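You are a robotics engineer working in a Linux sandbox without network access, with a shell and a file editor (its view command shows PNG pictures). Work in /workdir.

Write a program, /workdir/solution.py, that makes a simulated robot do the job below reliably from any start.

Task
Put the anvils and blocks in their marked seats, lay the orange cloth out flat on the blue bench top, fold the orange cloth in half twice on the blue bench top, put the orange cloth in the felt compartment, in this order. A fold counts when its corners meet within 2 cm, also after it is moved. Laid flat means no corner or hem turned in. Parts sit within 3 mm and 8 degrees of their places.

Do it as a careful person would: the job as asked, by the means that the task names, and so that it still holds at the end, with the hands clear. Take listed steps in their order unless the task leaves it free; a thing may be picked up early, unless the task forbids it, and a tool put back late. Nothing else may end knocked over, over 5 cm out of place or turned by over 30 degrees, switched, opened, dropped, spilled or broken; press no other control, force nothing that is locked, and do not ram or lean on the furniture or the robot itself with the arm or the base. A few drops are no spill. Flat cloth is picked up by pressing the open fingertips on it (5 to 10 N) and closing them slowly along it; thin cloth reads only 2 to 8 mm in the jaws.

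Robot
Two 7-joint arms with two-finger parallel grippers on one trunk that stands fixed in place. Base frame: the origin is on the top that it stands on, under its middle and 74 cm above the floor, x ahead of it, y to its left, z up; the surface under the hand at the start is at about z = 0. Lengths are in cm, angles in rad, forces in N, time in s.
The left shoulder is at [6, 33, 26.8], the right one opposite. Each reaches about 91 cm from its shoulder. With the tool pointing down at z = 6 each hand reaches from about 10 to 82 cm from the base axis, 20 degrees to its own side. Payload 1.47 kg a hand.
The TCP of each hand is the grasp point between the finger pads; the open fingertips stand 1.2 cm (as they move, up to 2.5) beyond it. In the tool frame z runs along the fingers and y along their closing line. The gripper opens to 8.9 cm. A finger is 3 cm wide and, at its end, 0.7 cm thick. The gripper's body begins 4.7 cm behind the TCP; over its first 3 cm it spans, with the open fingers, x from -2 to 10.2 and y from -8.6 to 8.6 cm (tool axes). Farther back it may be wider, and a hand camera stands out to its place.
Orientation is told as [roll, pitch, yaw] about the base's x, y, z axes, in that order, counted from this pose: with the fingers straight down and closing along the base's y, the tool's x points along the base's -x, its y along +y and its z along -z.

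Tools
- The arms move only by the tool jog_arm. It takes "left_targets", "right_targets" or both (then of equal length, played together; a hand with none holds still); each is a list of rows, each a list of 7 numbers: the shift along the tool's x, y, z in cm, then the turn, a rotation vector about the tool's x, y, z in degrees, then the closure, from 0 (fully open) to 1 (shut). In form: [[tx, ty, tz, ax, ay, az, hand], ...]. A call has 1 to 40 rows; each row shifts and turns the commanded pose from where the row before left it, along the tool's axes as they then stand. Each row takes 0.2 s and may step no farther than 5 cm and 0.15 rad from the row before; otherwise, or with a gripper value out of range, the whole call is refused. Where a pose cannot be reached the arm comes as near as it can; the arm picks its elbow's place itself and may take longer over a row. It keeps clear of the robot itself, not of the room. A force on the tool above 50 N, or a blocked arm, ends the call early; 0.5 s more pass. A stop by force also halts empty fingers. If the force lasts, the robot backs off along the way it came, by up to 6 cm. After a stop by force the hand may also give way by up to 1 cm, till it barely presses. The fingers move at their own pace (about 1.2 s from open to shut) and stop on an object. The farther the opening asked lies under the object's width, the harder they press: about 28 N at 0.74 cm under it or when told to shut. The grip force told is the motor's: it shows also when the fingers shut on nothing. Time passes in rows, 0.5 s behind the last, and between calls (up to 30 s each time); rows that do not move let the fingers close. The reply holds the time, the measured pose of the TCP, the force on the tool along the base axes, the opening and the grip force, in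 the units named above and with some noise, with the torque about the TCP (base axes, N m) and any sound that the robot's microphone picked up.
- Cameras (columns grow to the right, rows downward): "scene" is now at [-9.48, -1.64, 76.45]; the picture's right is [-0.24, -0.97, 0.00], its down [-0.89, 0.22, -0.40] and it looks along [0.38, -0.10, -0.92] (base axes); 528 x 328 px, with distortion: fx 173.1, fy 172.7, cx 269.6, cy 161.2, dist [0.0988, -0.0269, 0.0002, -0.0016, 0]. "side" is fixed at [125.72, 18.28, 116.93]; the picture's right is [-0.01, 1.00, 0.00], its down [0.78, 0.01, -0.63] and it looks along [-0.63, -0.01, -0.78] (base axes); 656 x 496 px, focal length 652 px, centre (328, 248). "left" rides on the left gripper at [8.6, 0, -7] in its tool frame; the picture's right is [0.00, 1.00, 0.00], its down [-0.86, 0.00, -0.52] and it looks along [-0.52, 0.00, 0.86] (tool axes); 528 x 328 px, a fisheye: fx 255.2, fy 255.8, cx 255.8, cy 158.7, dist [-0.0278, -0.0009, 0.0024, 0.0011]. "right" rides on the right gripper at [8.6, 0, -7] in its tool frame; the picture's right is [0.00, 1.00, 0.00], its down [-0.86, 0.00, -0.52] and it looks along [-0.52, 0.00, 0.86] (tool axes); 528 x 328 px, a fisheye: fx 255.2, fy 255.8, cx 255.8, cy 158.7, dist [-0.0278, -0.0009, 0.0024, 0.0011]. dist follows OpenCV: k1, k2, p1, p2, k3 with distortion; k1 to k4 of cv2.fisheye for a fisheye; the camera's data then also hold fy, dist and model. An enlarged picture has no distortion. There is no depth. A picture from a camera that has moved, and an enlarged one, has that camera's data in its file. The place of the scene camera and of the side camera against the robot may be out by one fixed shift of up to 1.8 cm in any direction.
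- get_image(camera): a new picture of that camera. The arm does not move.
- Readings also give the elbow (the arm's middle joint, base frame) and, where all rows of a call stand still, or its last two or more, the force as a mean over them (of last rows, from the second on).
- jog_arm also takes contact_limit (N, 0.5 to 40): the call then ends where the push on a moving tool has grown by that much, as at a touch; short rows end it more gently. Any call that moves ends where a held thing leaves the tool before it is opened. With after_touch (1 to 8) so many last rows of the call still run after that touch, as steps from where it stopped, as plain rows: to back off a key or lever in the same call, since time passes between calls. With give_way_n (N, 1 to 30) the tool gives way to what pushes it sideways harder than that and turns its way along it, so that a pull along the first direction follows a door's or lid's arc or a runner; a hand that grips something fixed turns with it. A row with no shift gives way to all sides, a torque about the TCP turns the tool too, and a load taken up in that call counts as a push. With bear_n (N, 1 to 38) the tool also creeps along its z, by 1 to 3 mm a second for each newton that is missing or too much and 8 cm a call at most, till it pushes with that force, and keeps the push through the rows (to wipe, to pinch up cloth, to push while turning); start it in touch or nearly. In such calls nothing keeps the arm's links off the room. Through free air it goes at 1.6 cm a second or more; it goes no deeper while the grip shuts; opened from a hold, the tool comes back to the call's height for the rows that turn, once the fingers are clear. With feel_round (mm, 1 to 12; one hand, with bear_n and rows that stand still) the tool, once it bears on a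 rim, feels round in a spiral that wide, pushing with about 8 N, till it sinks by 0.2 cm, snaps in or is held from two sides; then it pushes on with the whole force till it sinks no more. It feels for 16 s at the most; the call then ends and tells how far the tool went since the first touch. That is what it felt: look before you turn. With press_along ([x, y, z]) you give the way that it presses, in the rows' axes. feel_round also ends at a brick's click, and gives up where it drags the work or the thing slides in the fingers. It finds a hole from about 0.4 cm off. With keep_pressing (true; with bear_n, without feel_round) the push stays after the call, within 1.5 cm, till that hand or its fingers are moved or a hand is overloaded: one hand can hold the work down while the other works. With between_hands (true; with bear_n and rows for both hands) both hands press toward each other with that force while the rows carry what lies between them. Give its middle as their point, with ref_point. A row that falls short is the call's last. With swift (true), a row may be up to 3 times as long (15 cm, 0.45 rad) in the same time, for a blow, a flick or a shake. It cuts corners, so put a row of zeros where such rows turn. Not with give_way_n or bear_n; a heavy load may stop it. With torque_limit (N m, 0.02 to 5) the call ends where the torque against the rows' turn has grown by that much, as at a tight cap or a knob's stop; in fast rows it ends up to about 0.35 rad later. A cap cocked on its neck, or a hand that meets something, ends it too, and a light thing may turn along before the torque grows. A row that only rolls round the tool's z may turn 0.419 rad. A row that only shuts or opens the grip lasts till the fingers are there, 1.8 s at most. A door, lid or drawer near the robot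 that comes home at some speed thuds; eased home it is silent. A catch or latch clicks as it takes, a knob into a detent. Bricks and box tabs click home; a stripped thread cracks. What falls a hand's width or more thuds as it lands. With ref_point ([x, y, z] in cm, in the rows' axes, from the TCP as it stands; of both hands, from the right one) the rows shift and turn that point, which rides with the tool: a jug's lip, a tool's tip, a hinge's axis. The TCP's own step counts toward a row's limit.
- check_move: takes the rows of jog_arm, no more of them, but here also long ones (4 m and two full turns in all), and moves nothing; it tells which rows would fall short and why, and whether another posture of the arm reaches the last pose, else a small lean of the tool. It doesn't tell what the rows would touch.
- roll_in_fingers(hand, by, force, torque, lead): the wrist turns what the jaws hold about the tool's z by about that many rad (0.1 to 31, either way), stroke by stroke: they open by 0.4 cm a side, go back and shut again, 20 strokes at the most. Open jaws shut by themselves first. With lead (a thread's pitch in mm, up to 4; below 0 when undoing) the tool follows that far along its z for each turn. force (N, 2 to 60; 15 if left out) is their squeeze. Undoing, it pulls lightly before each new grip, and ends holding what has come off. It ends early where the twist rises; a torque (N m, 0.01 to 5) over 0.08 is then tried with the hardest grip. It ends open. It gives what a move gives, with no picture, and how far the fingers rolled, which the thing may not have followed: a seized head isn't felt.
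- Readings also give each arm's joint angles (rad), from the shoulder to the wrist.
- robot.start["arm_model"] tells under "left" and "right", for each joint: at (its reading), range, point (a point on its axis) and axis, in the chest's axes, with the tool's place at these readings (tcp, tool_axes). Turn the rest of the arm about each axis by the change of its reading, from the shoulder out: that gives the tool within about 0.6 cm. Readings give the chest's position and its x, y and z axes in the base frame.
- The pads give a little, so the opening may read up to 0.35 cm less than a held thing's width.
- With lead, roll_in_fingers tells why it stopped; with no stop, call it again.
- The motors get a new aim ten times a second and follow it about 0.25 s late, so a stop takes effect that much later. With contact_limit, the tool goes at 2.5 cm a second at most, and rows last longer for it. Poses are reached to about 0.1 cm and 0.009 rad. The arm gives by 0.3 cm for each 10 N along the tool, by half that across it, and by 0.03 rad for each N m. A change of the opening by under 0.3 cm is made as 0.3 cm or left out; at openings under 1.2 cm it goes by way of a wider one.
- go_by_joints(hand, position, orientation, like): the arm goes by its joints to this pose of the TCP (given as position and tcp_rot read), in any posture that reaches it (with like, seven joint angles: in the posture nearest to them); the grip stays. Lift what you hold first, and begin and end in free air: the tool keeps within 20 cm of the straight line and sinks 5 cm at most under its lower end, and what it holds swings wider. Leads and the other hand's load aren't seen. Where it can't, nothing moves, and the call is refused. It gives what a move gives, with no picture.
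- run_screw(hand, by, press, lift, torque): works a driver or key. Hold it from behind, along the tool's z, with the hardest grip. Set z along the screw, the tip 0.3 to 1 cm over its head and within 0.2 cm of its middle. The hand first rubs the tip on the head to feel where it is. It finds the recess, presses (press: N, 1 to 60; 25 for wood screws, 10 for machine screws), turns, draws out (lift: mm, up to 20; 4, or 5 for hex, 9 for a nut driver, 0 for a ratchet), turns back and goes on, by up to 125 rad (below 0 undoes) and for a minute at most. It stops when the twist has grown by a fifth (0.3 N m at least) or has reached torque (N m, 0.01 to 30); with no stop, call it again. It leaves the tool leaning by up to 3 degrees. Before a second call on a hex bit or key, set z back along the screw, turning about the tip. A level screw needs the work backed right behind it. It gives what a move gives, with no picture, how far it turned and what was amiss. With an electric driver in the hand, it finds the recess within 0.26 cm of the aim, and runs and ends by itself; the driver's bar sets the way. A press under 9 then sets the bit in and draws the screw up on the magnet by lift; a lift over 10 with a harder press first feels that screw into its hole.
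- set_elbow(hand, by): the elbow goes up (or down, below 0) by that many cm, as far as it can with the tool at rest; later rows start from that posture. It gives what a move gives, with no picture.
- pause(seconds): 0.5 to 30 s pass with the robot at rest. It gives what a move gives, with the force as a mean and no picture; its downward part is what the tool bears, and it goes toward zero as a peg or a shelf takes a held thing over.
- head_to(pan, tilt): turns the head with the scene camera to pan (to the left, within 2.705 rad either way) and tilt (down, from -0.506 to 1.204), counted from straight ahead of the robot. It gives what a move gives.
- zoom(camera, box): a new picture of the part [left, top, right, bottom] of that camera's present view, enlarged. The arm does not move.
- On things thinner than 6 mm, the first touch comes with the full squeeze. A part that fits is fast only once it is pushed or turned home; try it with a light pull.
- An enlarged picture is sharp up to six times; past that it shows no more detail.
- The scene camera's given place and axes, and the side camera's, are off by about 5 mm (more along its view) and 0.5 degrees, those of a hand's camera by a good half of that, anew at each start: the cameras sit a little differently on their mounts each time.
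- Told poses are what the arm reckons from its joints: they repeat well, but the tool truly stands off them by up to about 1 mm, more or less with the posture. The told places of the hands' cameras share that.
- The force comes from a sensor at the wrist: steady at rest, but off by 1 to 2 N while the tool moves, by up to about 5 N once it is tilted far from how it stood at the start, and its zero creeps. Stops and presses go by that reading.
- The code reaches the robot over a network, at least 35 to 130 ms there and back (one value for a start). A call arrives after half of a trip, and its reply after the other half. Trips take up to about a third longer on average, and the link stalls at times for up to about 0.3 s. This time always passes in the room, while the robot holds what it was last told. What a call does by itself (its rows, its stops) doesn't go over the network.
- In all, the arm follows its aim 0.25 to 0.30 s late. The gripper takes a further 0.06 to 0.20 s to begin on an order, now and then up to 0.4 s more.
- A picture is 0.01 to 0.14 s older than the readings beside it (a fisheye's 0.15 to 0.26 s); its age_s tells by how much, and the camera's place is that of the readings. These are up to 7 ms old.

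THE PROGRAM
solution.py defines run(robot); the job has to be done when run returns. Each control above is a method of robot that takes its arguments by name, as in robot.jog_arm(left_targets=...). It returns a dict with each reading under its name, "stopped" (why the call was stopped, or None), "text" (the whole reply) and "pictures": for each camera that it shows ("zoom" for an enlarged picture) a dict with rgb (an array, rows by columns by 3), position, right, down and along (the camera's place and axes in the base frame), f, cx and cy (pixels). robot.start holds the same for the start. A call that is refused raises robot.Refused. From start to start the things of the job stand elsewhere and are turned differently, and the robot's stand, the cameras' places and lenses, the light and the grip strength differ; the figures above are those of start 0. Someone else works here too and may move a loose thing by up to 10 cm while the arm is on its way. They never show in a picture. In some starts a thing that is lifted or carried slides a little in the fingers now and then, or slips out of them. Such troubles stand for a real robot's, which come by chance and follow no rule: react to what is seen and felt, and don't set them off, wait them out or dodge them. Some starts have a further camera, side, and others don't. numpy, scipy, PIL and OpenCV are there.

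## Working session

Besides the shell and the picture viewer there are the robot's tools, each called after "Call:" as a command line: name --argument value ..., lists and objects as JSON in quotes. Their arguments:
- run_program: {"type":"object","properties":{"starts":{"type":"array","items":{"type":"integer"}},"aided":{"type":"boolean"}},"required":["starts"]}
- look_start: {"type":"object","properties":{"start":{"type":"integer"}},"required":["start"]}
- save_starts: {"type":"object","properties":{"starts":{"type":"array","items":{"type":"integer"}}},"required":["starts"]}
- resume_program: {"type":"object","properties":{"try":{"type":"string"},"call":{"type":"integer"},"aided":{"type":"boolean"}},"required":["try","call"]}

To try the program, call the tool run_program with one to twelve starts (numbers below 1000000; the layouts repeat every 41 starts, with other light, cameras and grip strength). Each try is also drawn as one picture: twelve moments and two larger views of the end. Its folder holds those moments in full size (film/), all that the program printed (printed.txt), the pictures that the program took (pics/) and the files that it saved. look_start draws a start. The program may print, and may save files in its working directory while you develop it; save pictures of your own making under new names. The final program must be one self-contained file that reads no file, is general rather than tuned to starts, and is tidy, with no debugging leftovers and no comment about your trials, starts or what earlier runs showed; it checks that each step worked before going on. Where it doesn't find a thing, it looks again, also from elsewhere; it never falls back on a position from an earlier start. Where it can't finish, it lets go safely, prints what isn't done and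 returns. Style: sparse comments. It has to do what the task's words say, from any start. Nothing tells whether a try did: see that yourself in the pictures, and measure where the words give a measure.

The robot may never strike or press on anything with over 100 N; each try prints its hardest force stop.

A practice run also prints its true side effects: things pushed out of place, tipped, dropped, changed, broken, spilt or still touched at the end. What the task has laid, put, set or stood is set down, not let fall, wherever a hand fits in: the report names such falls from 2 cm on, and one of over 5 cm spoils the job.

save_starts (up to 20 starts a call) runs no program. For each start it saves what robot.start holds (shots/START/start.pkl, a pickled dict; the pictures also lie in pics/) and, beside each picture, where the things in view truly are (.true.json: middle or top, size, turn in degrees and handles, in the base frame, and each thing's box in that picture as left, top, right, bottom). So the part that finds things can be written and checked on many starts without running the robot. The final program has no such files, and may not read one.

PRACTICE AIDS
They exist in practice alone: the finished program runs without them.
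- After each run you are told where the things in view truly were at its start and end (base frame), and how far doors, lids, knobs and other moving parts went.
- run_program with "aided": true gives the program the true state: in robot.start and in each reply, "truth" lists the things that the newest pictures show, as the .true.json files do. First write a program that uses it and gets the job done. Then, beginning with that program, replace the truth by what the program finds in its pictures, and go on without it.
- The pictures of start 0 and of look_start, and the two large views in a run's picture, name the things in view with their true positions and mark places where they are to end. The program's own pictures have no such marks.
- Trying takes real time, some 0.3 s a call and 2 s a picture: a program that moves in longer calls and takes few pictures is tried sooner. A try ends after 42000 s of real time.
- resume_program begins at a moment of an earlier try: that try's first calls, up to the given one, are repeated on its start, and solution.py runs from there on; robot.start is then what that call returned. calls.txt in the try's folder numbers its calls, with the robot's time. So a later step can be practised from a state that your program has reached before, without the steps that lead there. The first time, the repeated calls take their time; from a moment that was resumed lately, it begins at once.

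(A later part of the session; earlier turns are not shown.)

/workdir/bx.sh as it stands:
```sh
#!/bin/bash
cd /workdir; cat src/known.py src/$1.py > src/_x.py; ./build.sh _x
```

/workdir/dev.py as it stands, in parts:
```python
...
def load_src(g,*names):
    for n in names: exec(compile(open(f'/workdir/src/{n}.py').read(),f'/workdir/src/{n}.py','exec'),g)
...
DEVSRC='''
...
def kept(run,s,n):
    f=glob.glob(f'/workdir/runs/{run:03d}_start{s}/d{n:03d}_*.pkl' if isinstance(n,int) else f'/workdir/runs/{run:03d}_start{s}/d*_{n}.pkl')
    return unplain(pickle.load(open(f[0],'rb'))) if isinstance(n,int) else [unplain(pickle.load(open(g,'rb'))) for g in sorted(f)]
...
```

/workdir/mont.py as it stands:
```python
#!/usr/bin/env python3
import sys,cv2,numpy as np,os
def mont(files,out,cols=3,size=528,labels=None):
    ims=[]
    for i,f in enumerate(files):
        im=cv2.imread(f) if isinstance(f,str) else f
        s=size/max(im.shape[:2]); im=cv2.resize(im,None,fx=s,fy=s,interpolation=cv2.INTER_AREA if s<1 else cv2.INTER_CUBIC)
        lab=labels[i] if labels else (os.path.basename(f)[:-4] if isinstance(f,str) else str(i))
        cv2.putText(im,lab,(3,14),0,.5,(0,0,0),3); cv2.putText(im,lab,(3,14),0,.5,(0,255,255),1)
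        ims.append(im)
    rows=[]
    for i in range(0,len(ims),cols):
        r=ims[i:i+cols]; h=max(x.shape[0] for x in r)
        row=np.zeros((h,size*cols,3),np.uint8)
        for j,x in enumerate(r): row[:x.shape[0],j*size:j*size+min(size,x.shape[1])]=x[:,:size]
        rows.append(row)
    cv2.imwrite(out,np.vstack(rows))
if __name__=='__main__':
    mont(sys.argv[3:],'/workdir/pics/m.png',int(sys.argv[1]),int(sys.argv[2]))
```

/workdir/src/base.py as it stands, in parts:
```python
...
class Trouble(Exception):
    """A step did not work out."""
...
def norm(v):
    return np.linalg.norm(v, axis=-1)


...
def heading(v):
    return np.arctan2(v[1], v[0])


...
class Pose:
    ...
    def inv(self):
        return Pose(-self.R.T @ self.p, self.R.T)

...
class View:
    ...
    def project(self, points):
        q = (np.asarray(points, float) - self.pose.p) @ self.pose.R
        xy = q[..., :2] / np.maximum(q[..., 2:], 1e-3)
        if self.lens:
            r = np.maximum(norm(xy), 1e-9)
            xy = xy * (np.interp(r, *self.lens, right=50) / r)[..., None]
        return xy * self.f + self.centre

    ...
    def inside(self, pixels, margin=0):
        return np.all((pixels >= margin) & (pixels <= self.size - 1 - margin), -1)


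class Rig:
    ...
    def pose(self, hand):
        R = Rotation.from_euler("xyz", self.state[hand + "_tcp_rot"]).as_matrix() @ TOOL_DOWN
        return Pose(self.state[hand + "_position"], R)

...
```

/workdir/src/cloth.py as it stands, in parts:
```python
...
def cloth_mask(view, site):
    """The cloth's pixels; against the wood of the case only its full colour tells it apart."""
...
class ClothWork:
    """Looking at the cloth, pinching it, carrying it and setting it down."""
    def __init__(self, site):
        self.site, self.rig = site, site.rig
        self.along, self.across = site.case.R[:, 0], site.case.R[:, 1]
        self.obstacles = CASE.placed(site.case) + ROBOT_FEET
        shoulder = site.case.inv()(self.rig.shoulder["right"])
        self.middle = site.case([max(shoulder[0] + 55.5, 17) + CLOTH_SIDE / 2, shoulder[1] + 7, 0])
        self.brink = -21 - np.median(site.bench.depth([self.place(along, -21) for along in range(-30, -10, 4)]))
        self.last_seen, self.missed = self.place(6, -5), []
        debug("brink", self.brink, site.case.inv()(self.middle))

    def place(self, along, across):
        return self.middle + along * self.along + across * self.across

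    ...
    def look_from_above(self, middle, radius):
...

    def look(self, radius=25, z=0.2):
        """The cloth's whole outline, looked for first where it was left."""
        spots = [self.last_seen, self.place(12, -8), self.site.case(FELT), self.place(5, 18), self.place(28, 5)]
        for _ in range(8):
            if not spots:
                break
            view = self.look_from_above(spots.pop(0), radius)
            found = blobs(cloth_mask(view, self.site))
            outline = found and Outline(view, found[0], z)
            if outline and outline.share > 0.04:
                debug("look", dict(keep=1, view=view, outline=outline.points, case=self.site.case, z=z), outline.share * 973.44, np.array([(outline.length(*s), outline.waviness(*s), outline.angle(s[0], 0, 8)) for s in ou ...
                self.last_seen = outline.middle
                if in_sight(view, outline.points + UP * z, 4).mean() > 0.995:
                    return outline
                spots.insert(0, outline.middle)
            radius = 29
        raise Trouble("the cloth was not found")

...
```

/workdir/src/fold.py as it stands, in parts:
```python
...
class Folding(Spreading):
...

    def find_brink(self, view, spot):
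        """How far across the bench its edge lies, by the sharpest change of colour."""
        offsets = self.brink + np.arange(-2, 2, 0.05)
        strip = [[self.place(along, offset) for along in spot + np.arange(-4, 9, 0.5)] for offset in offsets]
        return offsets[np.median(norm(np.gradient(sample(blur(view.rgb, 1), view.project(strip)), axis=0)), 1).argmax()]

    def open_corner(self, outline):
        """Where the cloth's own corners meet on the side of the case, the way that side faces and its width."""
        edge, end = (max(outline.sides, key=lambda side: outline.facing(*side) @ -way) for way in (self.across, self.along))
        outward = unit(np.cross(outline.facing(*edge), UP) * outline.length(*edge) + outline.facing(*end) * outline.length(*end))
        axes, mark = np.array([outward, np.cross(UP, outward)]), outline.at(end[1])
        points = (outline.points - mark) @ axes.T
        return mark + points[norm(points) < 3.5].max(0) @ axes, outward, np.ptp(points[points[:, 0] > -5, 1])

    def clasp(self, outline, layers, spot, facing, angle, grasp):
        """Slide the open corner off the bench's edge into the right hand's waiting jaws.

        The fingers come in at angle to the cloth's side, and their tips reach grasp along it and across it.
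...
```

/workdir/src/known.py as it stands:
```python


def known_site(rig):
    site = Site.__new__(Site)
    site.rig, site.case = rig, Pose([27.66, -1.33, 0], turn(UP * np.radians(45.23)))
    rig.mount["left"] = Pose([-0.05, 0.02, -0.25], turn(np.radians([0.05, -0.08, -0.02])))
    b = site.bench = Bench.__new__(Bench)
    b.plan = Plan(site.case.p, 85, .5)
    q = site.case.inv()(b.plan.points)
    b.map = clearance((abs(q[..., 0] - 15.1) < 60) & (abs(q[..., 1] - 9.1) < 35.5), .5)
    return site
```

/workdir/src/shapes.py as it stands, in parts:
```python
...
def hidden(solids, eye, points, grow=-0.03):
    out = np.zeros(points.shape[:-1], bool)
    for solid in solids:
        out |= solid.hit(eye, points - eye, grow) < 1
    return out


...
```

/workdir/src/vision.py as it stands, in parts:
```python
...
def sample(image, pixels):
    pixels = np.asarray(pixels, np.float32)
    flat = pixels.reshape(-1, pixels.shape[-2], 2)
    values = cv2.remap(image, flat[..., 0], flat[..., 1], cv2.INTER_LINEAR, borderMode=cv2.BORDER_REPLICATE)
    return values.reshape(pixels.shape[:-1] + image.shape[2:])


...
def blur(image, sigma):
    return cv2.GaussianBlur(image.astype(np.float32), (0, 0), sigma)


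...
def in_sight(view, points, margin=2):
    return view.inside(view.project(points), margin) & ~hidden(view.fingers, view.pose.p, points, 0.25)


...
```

```bash
cd /workdir
python - <<'E'
def edit(f,*pairs):
    s=open(f).read()
    for old,new in pairs:
        if isinstance(old,tuple):
            a=s.index(old[0]); old=s[a:s.index(old[1],a)]
        assert s.count(old)==1,(old,s.count(old))
        s=s.replace(old,new)
    open(f,'w').write(s)
import inspect
open('ed.py','w').write('''def edit(f,*pairs):
    s=open(f).read()
    for old,new in pairs:
        if isinstance(old,tuple):
            a=s.index(old[0]); old=s[a:s.index(old[1],a)] if old[1] else s[a:]
        assert s.count(old)==1,(old,s.count(old))
        s=s.replace(old,new)
    open(f,'w').write(s)
''')
edit('src/cloth.py',
(('        self.brink = -21','    def place('),'''        self.last_seen, self.missed = self.place(6, -5), []
        self.brink = self.find_brink(self.look_from_above(self.place(0, -20), 20), -5)
        debug("brink", self.brink, site.case.inv()(self.middle))

'''),
('    def look(self, radius','''    def find_brink(self, view, spot):
        """How far across the bench its free edge lies: at the first marked change of colour, going outward."""
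        offsets = np.arange(-17, -40, -0.05)
        strip = self.place(spot + np.arange(-7, 12, 0.5)[:, None], offsets[:, None, None])
        pixels = view.project(strip)
        clear = view.inside(pixels) & ~sample(ndimage.binary_dilation(cloth_mask(view, self.site), iterations=5), pixels)
        clear &= ~hidden(view.fingers, view.pose.p, strip, 0.4)
        tones = np.log(sample(blur(view.rgb, 1), pixels) + 10)
        steps = np.where(clear[4:] & clear[:-4], norm(tones[4:] - tones[:-4]), 0)
        steps = np.percentile(ndimage.gaussian_filter1d(steps, 3, 0), 60, 1)
        marked = (steps == ndimage.maximum_filter1d(steps, 21)) & (steps > max(0.3 * steps.max(), 0.035))
        if not marked.any():
            raise Trouble("the bench's edge was not found")
        debug("steps", steps[marked].round(3), np.median(steps))
        return offsets[marked.argmax() + 2]

    def look(self, radius'''))
edit('src/fold.py',(('    def find_brink','    def open_corner'),''))
E
sed -n 6,12p src/vision.py
cat > t17.py <<'E'
from dev import *
load_src(globals(),"base","shapes","vision","survey","cloth"); exec(DEVSRC)
exec(open('src/known.py').read())
class R: mount={}
S=[]
def debug(t,*a): S.append(a)
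for f in sorted(glob.glob('runs/025_start*')+glob.glob('runs/031_start*')):
    run,s=int(f[5:8]),int(f.split('start')[1]); out=[];st=[];bg=[]
    for g in sorted(glob.glob(f+'/d*_look.pkl')):
        d=kept(run,s,int(g.split('/d')[-1][:3])); v=d['view']
        j=ClothWork.__new__(ClothWork); j.site=site=known_site(R) if not out else site; site.case=d['case']
        j.along,j.across=site.case.R[:,0],site.case.R[:,1]; j.middle=site.case([33.5+{12:5,22:10}.get(s,0),0,0])
        if not in_sight(v,np.array([j.place(-5,-29),j.place(5,-29)])).all(): continue
        try: out.append(j.find_brink(v,-3)); st.append(S[-1][0][0]); bg.append(S[-1][1])
        except Trouble: out.append(0)
    if out: print(run,s,len(out),'%.2f %.2f step %.2f bg %.3f yaw %.2f'%(min(out),max(out),min(st),max(bg),np.degrees(heading(j.along))))
E
python t17.py
```

```text
def sample(image, pixels):
    pixels = np.asarray(pixels, np.float32)
    flat = pixels.reshape(-1, pixels.shape[-2], 2)
    values = cv2.remap(image, flat[..., 0], flat[..., 1], cv2.INTER_LINEAR, borderMode=cv2.BORDER_REPLICATE)
    return values.reshape(pixels.shape[:-1] + image.shape[2:])

Traceback (most recent call last):
  File "/workdir/t17.py", line 14, in <module>
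    try: out.append(j.find_brink(v,-3)); st.append(S[-1][0][0]); bg.append(S[-1][1])
                    ~~~~~~~~~~~~^^^^^^
  File "/workdir/src/cloth.py", line 230, in find_brink
    clear = view.inside(pixels) & ~sample(ndimage.binary_dilation(cloth_mask(view, self.site), iterations=5), pixels)
                                   ~~~~~~^^^^^^^^^^^^^^^^^^^^^^^^^^^^^^^^^^^^^^^^^^^^^^^^^^^^^^^^^^^^^^^^^^^^^^^^^^^^
  File "/workdir/src/vision.py", line 9, in sample
    values = cv2.remap(image, flat[..., 0], flat[..., 1], cv2.INTER_LINEAR, borderMode=cv2.BORDER_REPLICATE)
cv2.error: OpenCV(4.12.0) :-1: error: (-5:Bad argument) in function 'remap'
> Overload resolution failed:
>  - src data type = bool is not supported
>  - Expected Ptr<cv::UMat> for argument 'src'
```

```bash
cd /workdir; ls; ls src; cat src/build.sh src/bx.sh 2>/dev/null; cat build.sh
```

```text
__pycache__
a.txt
b.txt
build.sh
bx.sh
cal.pkl
dev.py
ed.py
f1.py
f2.py
helds.py
looks.py
mock.py
mock4.py
mock5.py
mont.py
moved.py
pics
pin.py
queue.txt
runs
seq.py
shots
solution.py
src
start0
t1.py
t10.py
t11.py
t12.py
t13.py
t14.py
t15.py
t16.py
t17.py
t2.py
t3.py
t4.py
t5.py
t6.py
t7.py
t8.py
t9.py
tab.py
tops.py
truths.py
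_x.py
base.py
cloth.py
cloth_v1.txt
cloth_v2.txt
cloth_v3.txt
cloth_v4.txt
cloth_v5.txt
devhooks.py
exp1.py
exp10.py
exp2.py
exp3.py
exp4.py
exp5.py
exp6.py
exp7.py
exp8.py
exp9.py
fold.py
known.py
parts.py
run_cloth.py
run_parts.py
run_res.py
shapes.py
spread.py
survey.py
vision.py
#!/bin/bash
# usage: build.sh main-file [more modules]
cd /workdir/src
m=$1
C="cloth.py spread.py fold.py"
cat base.py shapes.py vision.py survey.py parts.py $C devhooks.py $m.py > ../solution.py
python -m pyflakes ../solution.py 2>/dev/null || python -m py_compile ../solution.py
```

```bash
cd /workdir/src; wc -l *.py; cat base.py
```

```text
    39 _x.py
   302 base.py
   355 cloth.py
    98 devhooks.py
    44 exp1.py
    26 exp10.py
    21 exp2.py
    17 exp3.py
   132 exp4.py
    59 exp5.py
    50 exp6.py
    23 exp7.py
    49 exp8.py
    15 exp9.py
   232 fold.py
    13 known.py
   321 parts.py
    16 run_cloth.py
    10 run_parts.py
    25 run_res.py
   168 shapes.py
   173 spread.py
   269 survey.py
   181 vision.py
  2638 total
from itertools import combinations, product

import cv2
import numpy as np
from scipy import ndimage
from scipy.optimize import least_squares
from scipy.spatial.transform import Rotation

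HANDS = ("left", "right")
OTHER = {"left": "right", "right": "left"}
SIDE = {"left": 1, "right": -1}
UP = np.array([0.0, 0.0, 1.0])
TOOL_DOWN = np.diag([-1.0, 1.0, -1.0])
CAMERA_AT = np.array([8.6, 0.0, -7.0])
CAMERA_TILT = np.radians(31.1)
FULL_OPEN = 8.9


class Trouble(Exception):
    """A step did not work out."""


def unit(v):
    v = np.asarray(v, float)
    return v / np.maximum(np.linalg.norm(v, axis=-1, keepdims=True), 1e-12)


def norm(v):
    return np.linalg.norm(v, axis=-1)


def turn(rotvec):
    return Rotation.from_rotvec(rotvec).as_matrix()


def rotvec(R):
    return Rotation.from_matrix(R).as_rotvec()


def heading(v):
    return np.arctan2(v[1], v[0])


def level(angle):
    return np.array([np.cos(angle), np.sin(angle), 0.0])


def wrap(angle):
    return (angle + np.pi) % (2 * np.pi) - np.pi


def at_height(p, z):
    return np.array([p[0], p[1], z], float)


class Pose:
    def __init__(self, p=(0, 0, 0), R=np.eye(3)):
        self.p, self.R = np.array(p, float), np.array(R, float)

    def __call__(self, points):
        return np.asarray(points, float) @ self.R.T + self.p

    def __matmul__(self, other):
        return Pose(self(other.p), self.R @ other.R)

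    def inv(self):
        return Pose(-self.R.T @ self.p, self.R.T)

    def shifted(self, by):
        return Pose(self.p + by, self.R)


def tip_reach(width):
    """How far the fingertips stand beyond the TCP; they swing on 5.5 cm links."""
    return np.sqrt(5.5 ** 2 - (3.55 - (FULL_OPEN - width) / 2) ** 2) - 3.0


def tool_axes(yaw, lean=(0, 0, 0)):
    """Tool turned by yaw, with its fingers leaning from straight down toward the level vector lean (rad)."""
    return turn(np.cross(lean, UP)) @ turn(UP * yaw) @ TOOL_DOWN


def tool_yaw(R):
    return np.arctan2(-R[1, 0] - R[0, 1], R[1, 1] - R[0, 0])


def tool_lean(R):
    return unit(at_height(R[:, 2], 0)) * (np.pi - tilt_of(R))


def tilt_of(R):
    return np.arccos(np.clip(R[2, 2], -1, 1))


class View:
    """A picture with its camera."""

    def __init__(self, picture, mount=Pose(), fingers=()):
        self.rgb, self.fingers, self.tone = picture["rgb"], fingers, None
        axes = np.array([picture["right"], picture["down"], picture["along"]], float).T
        self.told = Pose(picture["position"], Rotation.from_matrix(axes).as_matrix())
        self.pose = self.told @ mount
        self.f = np.array([picture["f"], picture.get("fy", picture["f"])], float)
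        self.centre = np.array([picture["cx"], picture["cy"]], float)
        self.size = np.array(self.rgb.shape[1::-1])
        self.lens = None
        if picture.get("model"):
            k = picture["dist"]
            if picture["model"] == "fisheye":
                a = np.linspace(0, 1.5, 400)
                self.lens = np.tan(a), a * (1 + k[0] * a ** 2 + k[1] * a ** 4 + k[2] * a ** 6 + k[3] * a ** 8)
            else:
                r = np.linspace(0, 1.9, 400)
                self.lens = r, np.maximum.accumulate(r * (1 + k[0] * r ** 2 + k[1] * r ** 4 + k[4] * r ** 6))

    def project(self, points):
        q = (np.asarray(points, float) - self.pose.p) @ self.pose.R
        xy = q[..., :2] / np.maximum(q[..., 2:], 1e-3)
        if self.lens:
            r = np.maximum(norm(xy), 1e-9)
            xy = xy * (np.interp(r, *self.lens, right=50) / r)[..., None]
        return xy * self.f + self.centre

    def rays(self, pixels):
        xy = (np.asarray(pixels, float) - self.centre) / self.f
        if self.lens:
            r = np.maximum(norm(xy), 1e-9)
            xy = xy * (np.interp(r, *self.lens[::-1]) / r)[..., None]
        return unit(np.concatenate([xy, np.ones_like(xy[..., :1])], -1) @ self.pose.R.T)

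    def on_level(self, pixels, z):
        d = self.rays(pixels)
        return self.pose.p + d * (z - self.pose.p[2]) / np.minimum(d[..., 2:], -1e-3)

    def inside(self, pixels, margin=0):
        return np.all((pixels >= margin) & (pixels <= self.size - 1 - margin), -1)


class Rig:
    """The two arms and their cameras, moved by poses in the base frame."""

    def __init__(self, robot):
        self.robot = robot
        self.state = dict(robot.start)
        self.opening = {h: self.width(h) if self.state[h + "_finger_force"] < 5 else 0.0 for h in HANDS}
        self.mount = {h: Pose() for h in (*HANDS, "scene", "side")}
        self.shoulder = {"left": np.array([6, 33, 26.8]), "right": np.array([6, -33, 26.8])}
        self.lens = {}

    def note(self, reply):
        self.state.update(reply)
        return reply

    def pose(self, hand):
        R = Rotation.from_euler("xyz", self.state[hand + "_tcp_rot"]).as_matrix() @ TOOL_DOWN
        return Pose(self.state[hand + "_position"], R)

    def width(self, hand):
        return self.state[hand + "_width"]

    def force(self, hand):
        return np.array(self.state[hand + "_ft_force"], float)

    def fingers(self):
        return [solid.placed(self.pose(h)) for h in HANDS for solid in gripper_solids(self.width(h))]

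    def last_joint(self, hand):
        return self.state[hand + "_joint angles"][6] * SIDE[hand]

    def wrist_turn(self, hand, pose):
        """The tool's yaw counted from the middle of the last joint's range."""
        return wrap(tool_yaw(pose.R) - heading(pose([0, 0, -25]) - self.shoulder[hand]) - np.pi)

    def path(self, hand, goals, step, swing, counts=None):
        """Poses from the present one through the goals, never turning the wrist through its stop."""
        start = self.pose(hand)
        twist = self.last_joint(hand) + wrap(self.wrist_turn(hand, start) - self.last_joint(hand))
        legs = []
        for i, goal in enumerate(goals):
            yaw0, lean0, lean1 = tool_yaw(start.R), tool_lean(start.R), tool_lean(goal.R)
            spin = wrap(tool_yaw(goal.R) - yaw0)
            change = self.wrist_turn(hand, goal) - twist
            if abs(spin) > 0.3 or norm(goal.p - start.p) > 15:
                spin = change + wrap(spin - change)
            twist += spin + wrap(change - spin)
            n = counts[i] if counts else int(max(1, np.ceil(norm(goal.p - start.p) / step),
                                                 np.ceil(np.hypot(spin, 1.3 * norm(lean1 - lean0)) / swing)))
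            legs.append([Pose(start.p + (goal.p - start.p) * s, tool_axes(yaw0 + spin * s, lean0 + (lean1 - lean0) * s))
                         for s in np.arange(1, n + 1) / n])
            start = goal
        return legs

    def rows(self, start, poses, openings):
        out = []
        for pose, opening in zip(poses, openings):
            step = start.inv() @ pose
            closure = float(np.clip(1 - opening / FULL_OPEN, 0, 1))
            out.append([*step.p.tolist(), *np.degrees(rotvec(step.R)).tolist(), closure])
            start = pose
        return out

    def jog(self, rows, **options):
        for i in range(0, len(next(iter(rows.values()))), 40):
            reply = self.note(self.robot.jog_arm(**{h + "_targets": r[i:i + 40] for h, r in rows.items()}, **options))
            debug("jog", {h: self.pose(h).p for h in rows}, (reply["stopped"] or "")[:90], [l[:300] for l in reply["text"].split("\n") if "out of reach" in l] or "")
            if reply["stopped"] or "out of reach" in reply["text"]:
                return False
        return True

    def move(self, goals, opening=None, step=4.0, swing=0.125, rest=0, **options):
        """Take each hand in goals through its poses, together; tells whether they came through."""
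        goals = {h: [g] if isinstance(g, Pose) else list(g) for h, g in goals.items()}
        counts = np.max([[len(leg) for leg in self.path(h, g, step, swing)] for h, g in goals.items()], 0).tolist()
        rows = {}
        for h, g in goals.items():
            poses = sum(self.path(h, g, step, swing, counts), []) + g[-1:] * rest
            self.opening[h] = self.opening[h] if opening is None else opening
            rows[h] = self.rows(self.pose(h), poses, [self.opening[h]] * len(poses))
        return self.jog(rows, **options)

    def stroke(self, shifts, openings, **options):
        """Shift the hands from where they were last sent, a row for each shift, so that a push is kept up."""
        rows = {}
        for h, way in shifts.items():
            rows[h] = self.rows(self.pose(h), [self.pose(h).shifted(by) for by in way], openings)
            self.opening[h] = openings[-1]
        return self.jog(rows, **options)

    def route(self, hand, goal, height=16.0):
        """Up, across and down to the goal."""
        ends = self.pose(hand), goal
        return [Pose(at_height(end.p, max(end.p[2], height)), end.R) for end in ends] + [goal]

    def travel(self, hand, goal, opening=None):
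        if self.move({hand: self.route(hand, goal)}, opening, rest=2):
            return
        if not self.state["stopped"]:
            self.unbend(hand)
        if not self.move({hand: self.route(hand, goal, 22)}, opening, rest=2):
            raise Trouble(f"the {hand} hand was stopped on its way")

    def unbend(self, hand):
        """Bring an arm that has run out of reach back to an easy posture."""
        out = at_height(self.pose(hand).p - self.shoulder[hand], 0)
        place = self.shoulder[hand] + unit(out) * np.clip(norm(out) - 10, 30, 50)
        try:
            self.note(self.robot.go_by_joints(hand=hand, position=place.tolist(), orientation=[0, 0, float(wrap(heading(out) + np.pi))],
                                              like=list(self.robot.start[hand + "_joint angles"])))
            debug("unbent", self.state["text"][:300])
        except self.robot.Refused as refusal:
            print(refusal)

    def park(self, hand):
        outward = 0.7 * SIDE[hand]
        place = self.shoulder[hand] + 30 * level(outward) + 2 * UP
        if norm(self.pose(hand).p - place) > 3:
            self.travel(hand, Pose(place, tool_axes(outward + np.pi + np.clip(self.last_joint(hand), -2.4, 2.4))))

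    def reaches(self, hand, goals):
        poses = sum(self.path(hand, goals, 12.0, 0.5), [])
        try:
            reply = self.robot.check_move(**{hand + "_targets": self.rows(self.pose(hand), poses, [4.0] * len(poses))})
        except self.robot.Refused as refusal:
            debug("refused", str(refusal))
            return False
        debug("check", reply["text"][:300])
        return "fall short" not in reply["text"]

    def grip(self, hand, opening, rows=1, rest=0):
        openings = np.linspace(self.opening[hand], opening, rows + 1)[1:].tolist() + [opening] * rest
        return self.stroke({hand: np.zeros((len(openings), 3))}, openings)

    def picture(self, camera):
        picture = self.note(self.robot.get_image(camera=camera))["pictures"][camera]
        view = View(picture, self.mount[camera], self.fingers())
        if camera in HANDS:
            self.lens[camera] = View(picture)
            self.lens[camera].pose = self.pose(camera).inv() @ view.told
        return view

    def close_up(self, hand, point, radius):
        """An enlarged picture of a ball round the point."""
        if hand not in self.lens:
            self.picture(hand)
        lens = self.lens[hand]
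        q = self.pose(hand).inv()(point)
        half = min(lens.f[0] * np.arctan(radius / norm(q - lens.pose.p)), lens.size[1] / 2 - 1)
        middle = np.clip(lens.project(q), half, lens.size - 1 - half)
        box = np.round([*(middle - half), *(middle + half)]).astype(int).tolist()
        picture = self.note(self.robot.zoom(camera=hand, box=box))["pictures"]["zoom"]
        return View(picture, self.mount[hand], self.fingers())


def camera_pose(target, distance, yaw, slant=0.0):
    """Tool pose whose camera looks at target, heading yaw, slant rad up from straight down."""
    R = tool_axes(yaw, level(yaw) * (slant - CAMERA_TILT))
    sight = level(yaw) * np.sin(slant) - UP * np.cos(slant)
    return Pose(np.asarray(target) - sight * distance - R @ CAMERA_AT, R)


def tips_at(point, R, width=0.0):
    return Pose(np.asarray(point) - R[:, 2] * tip_reach(width), R)
```

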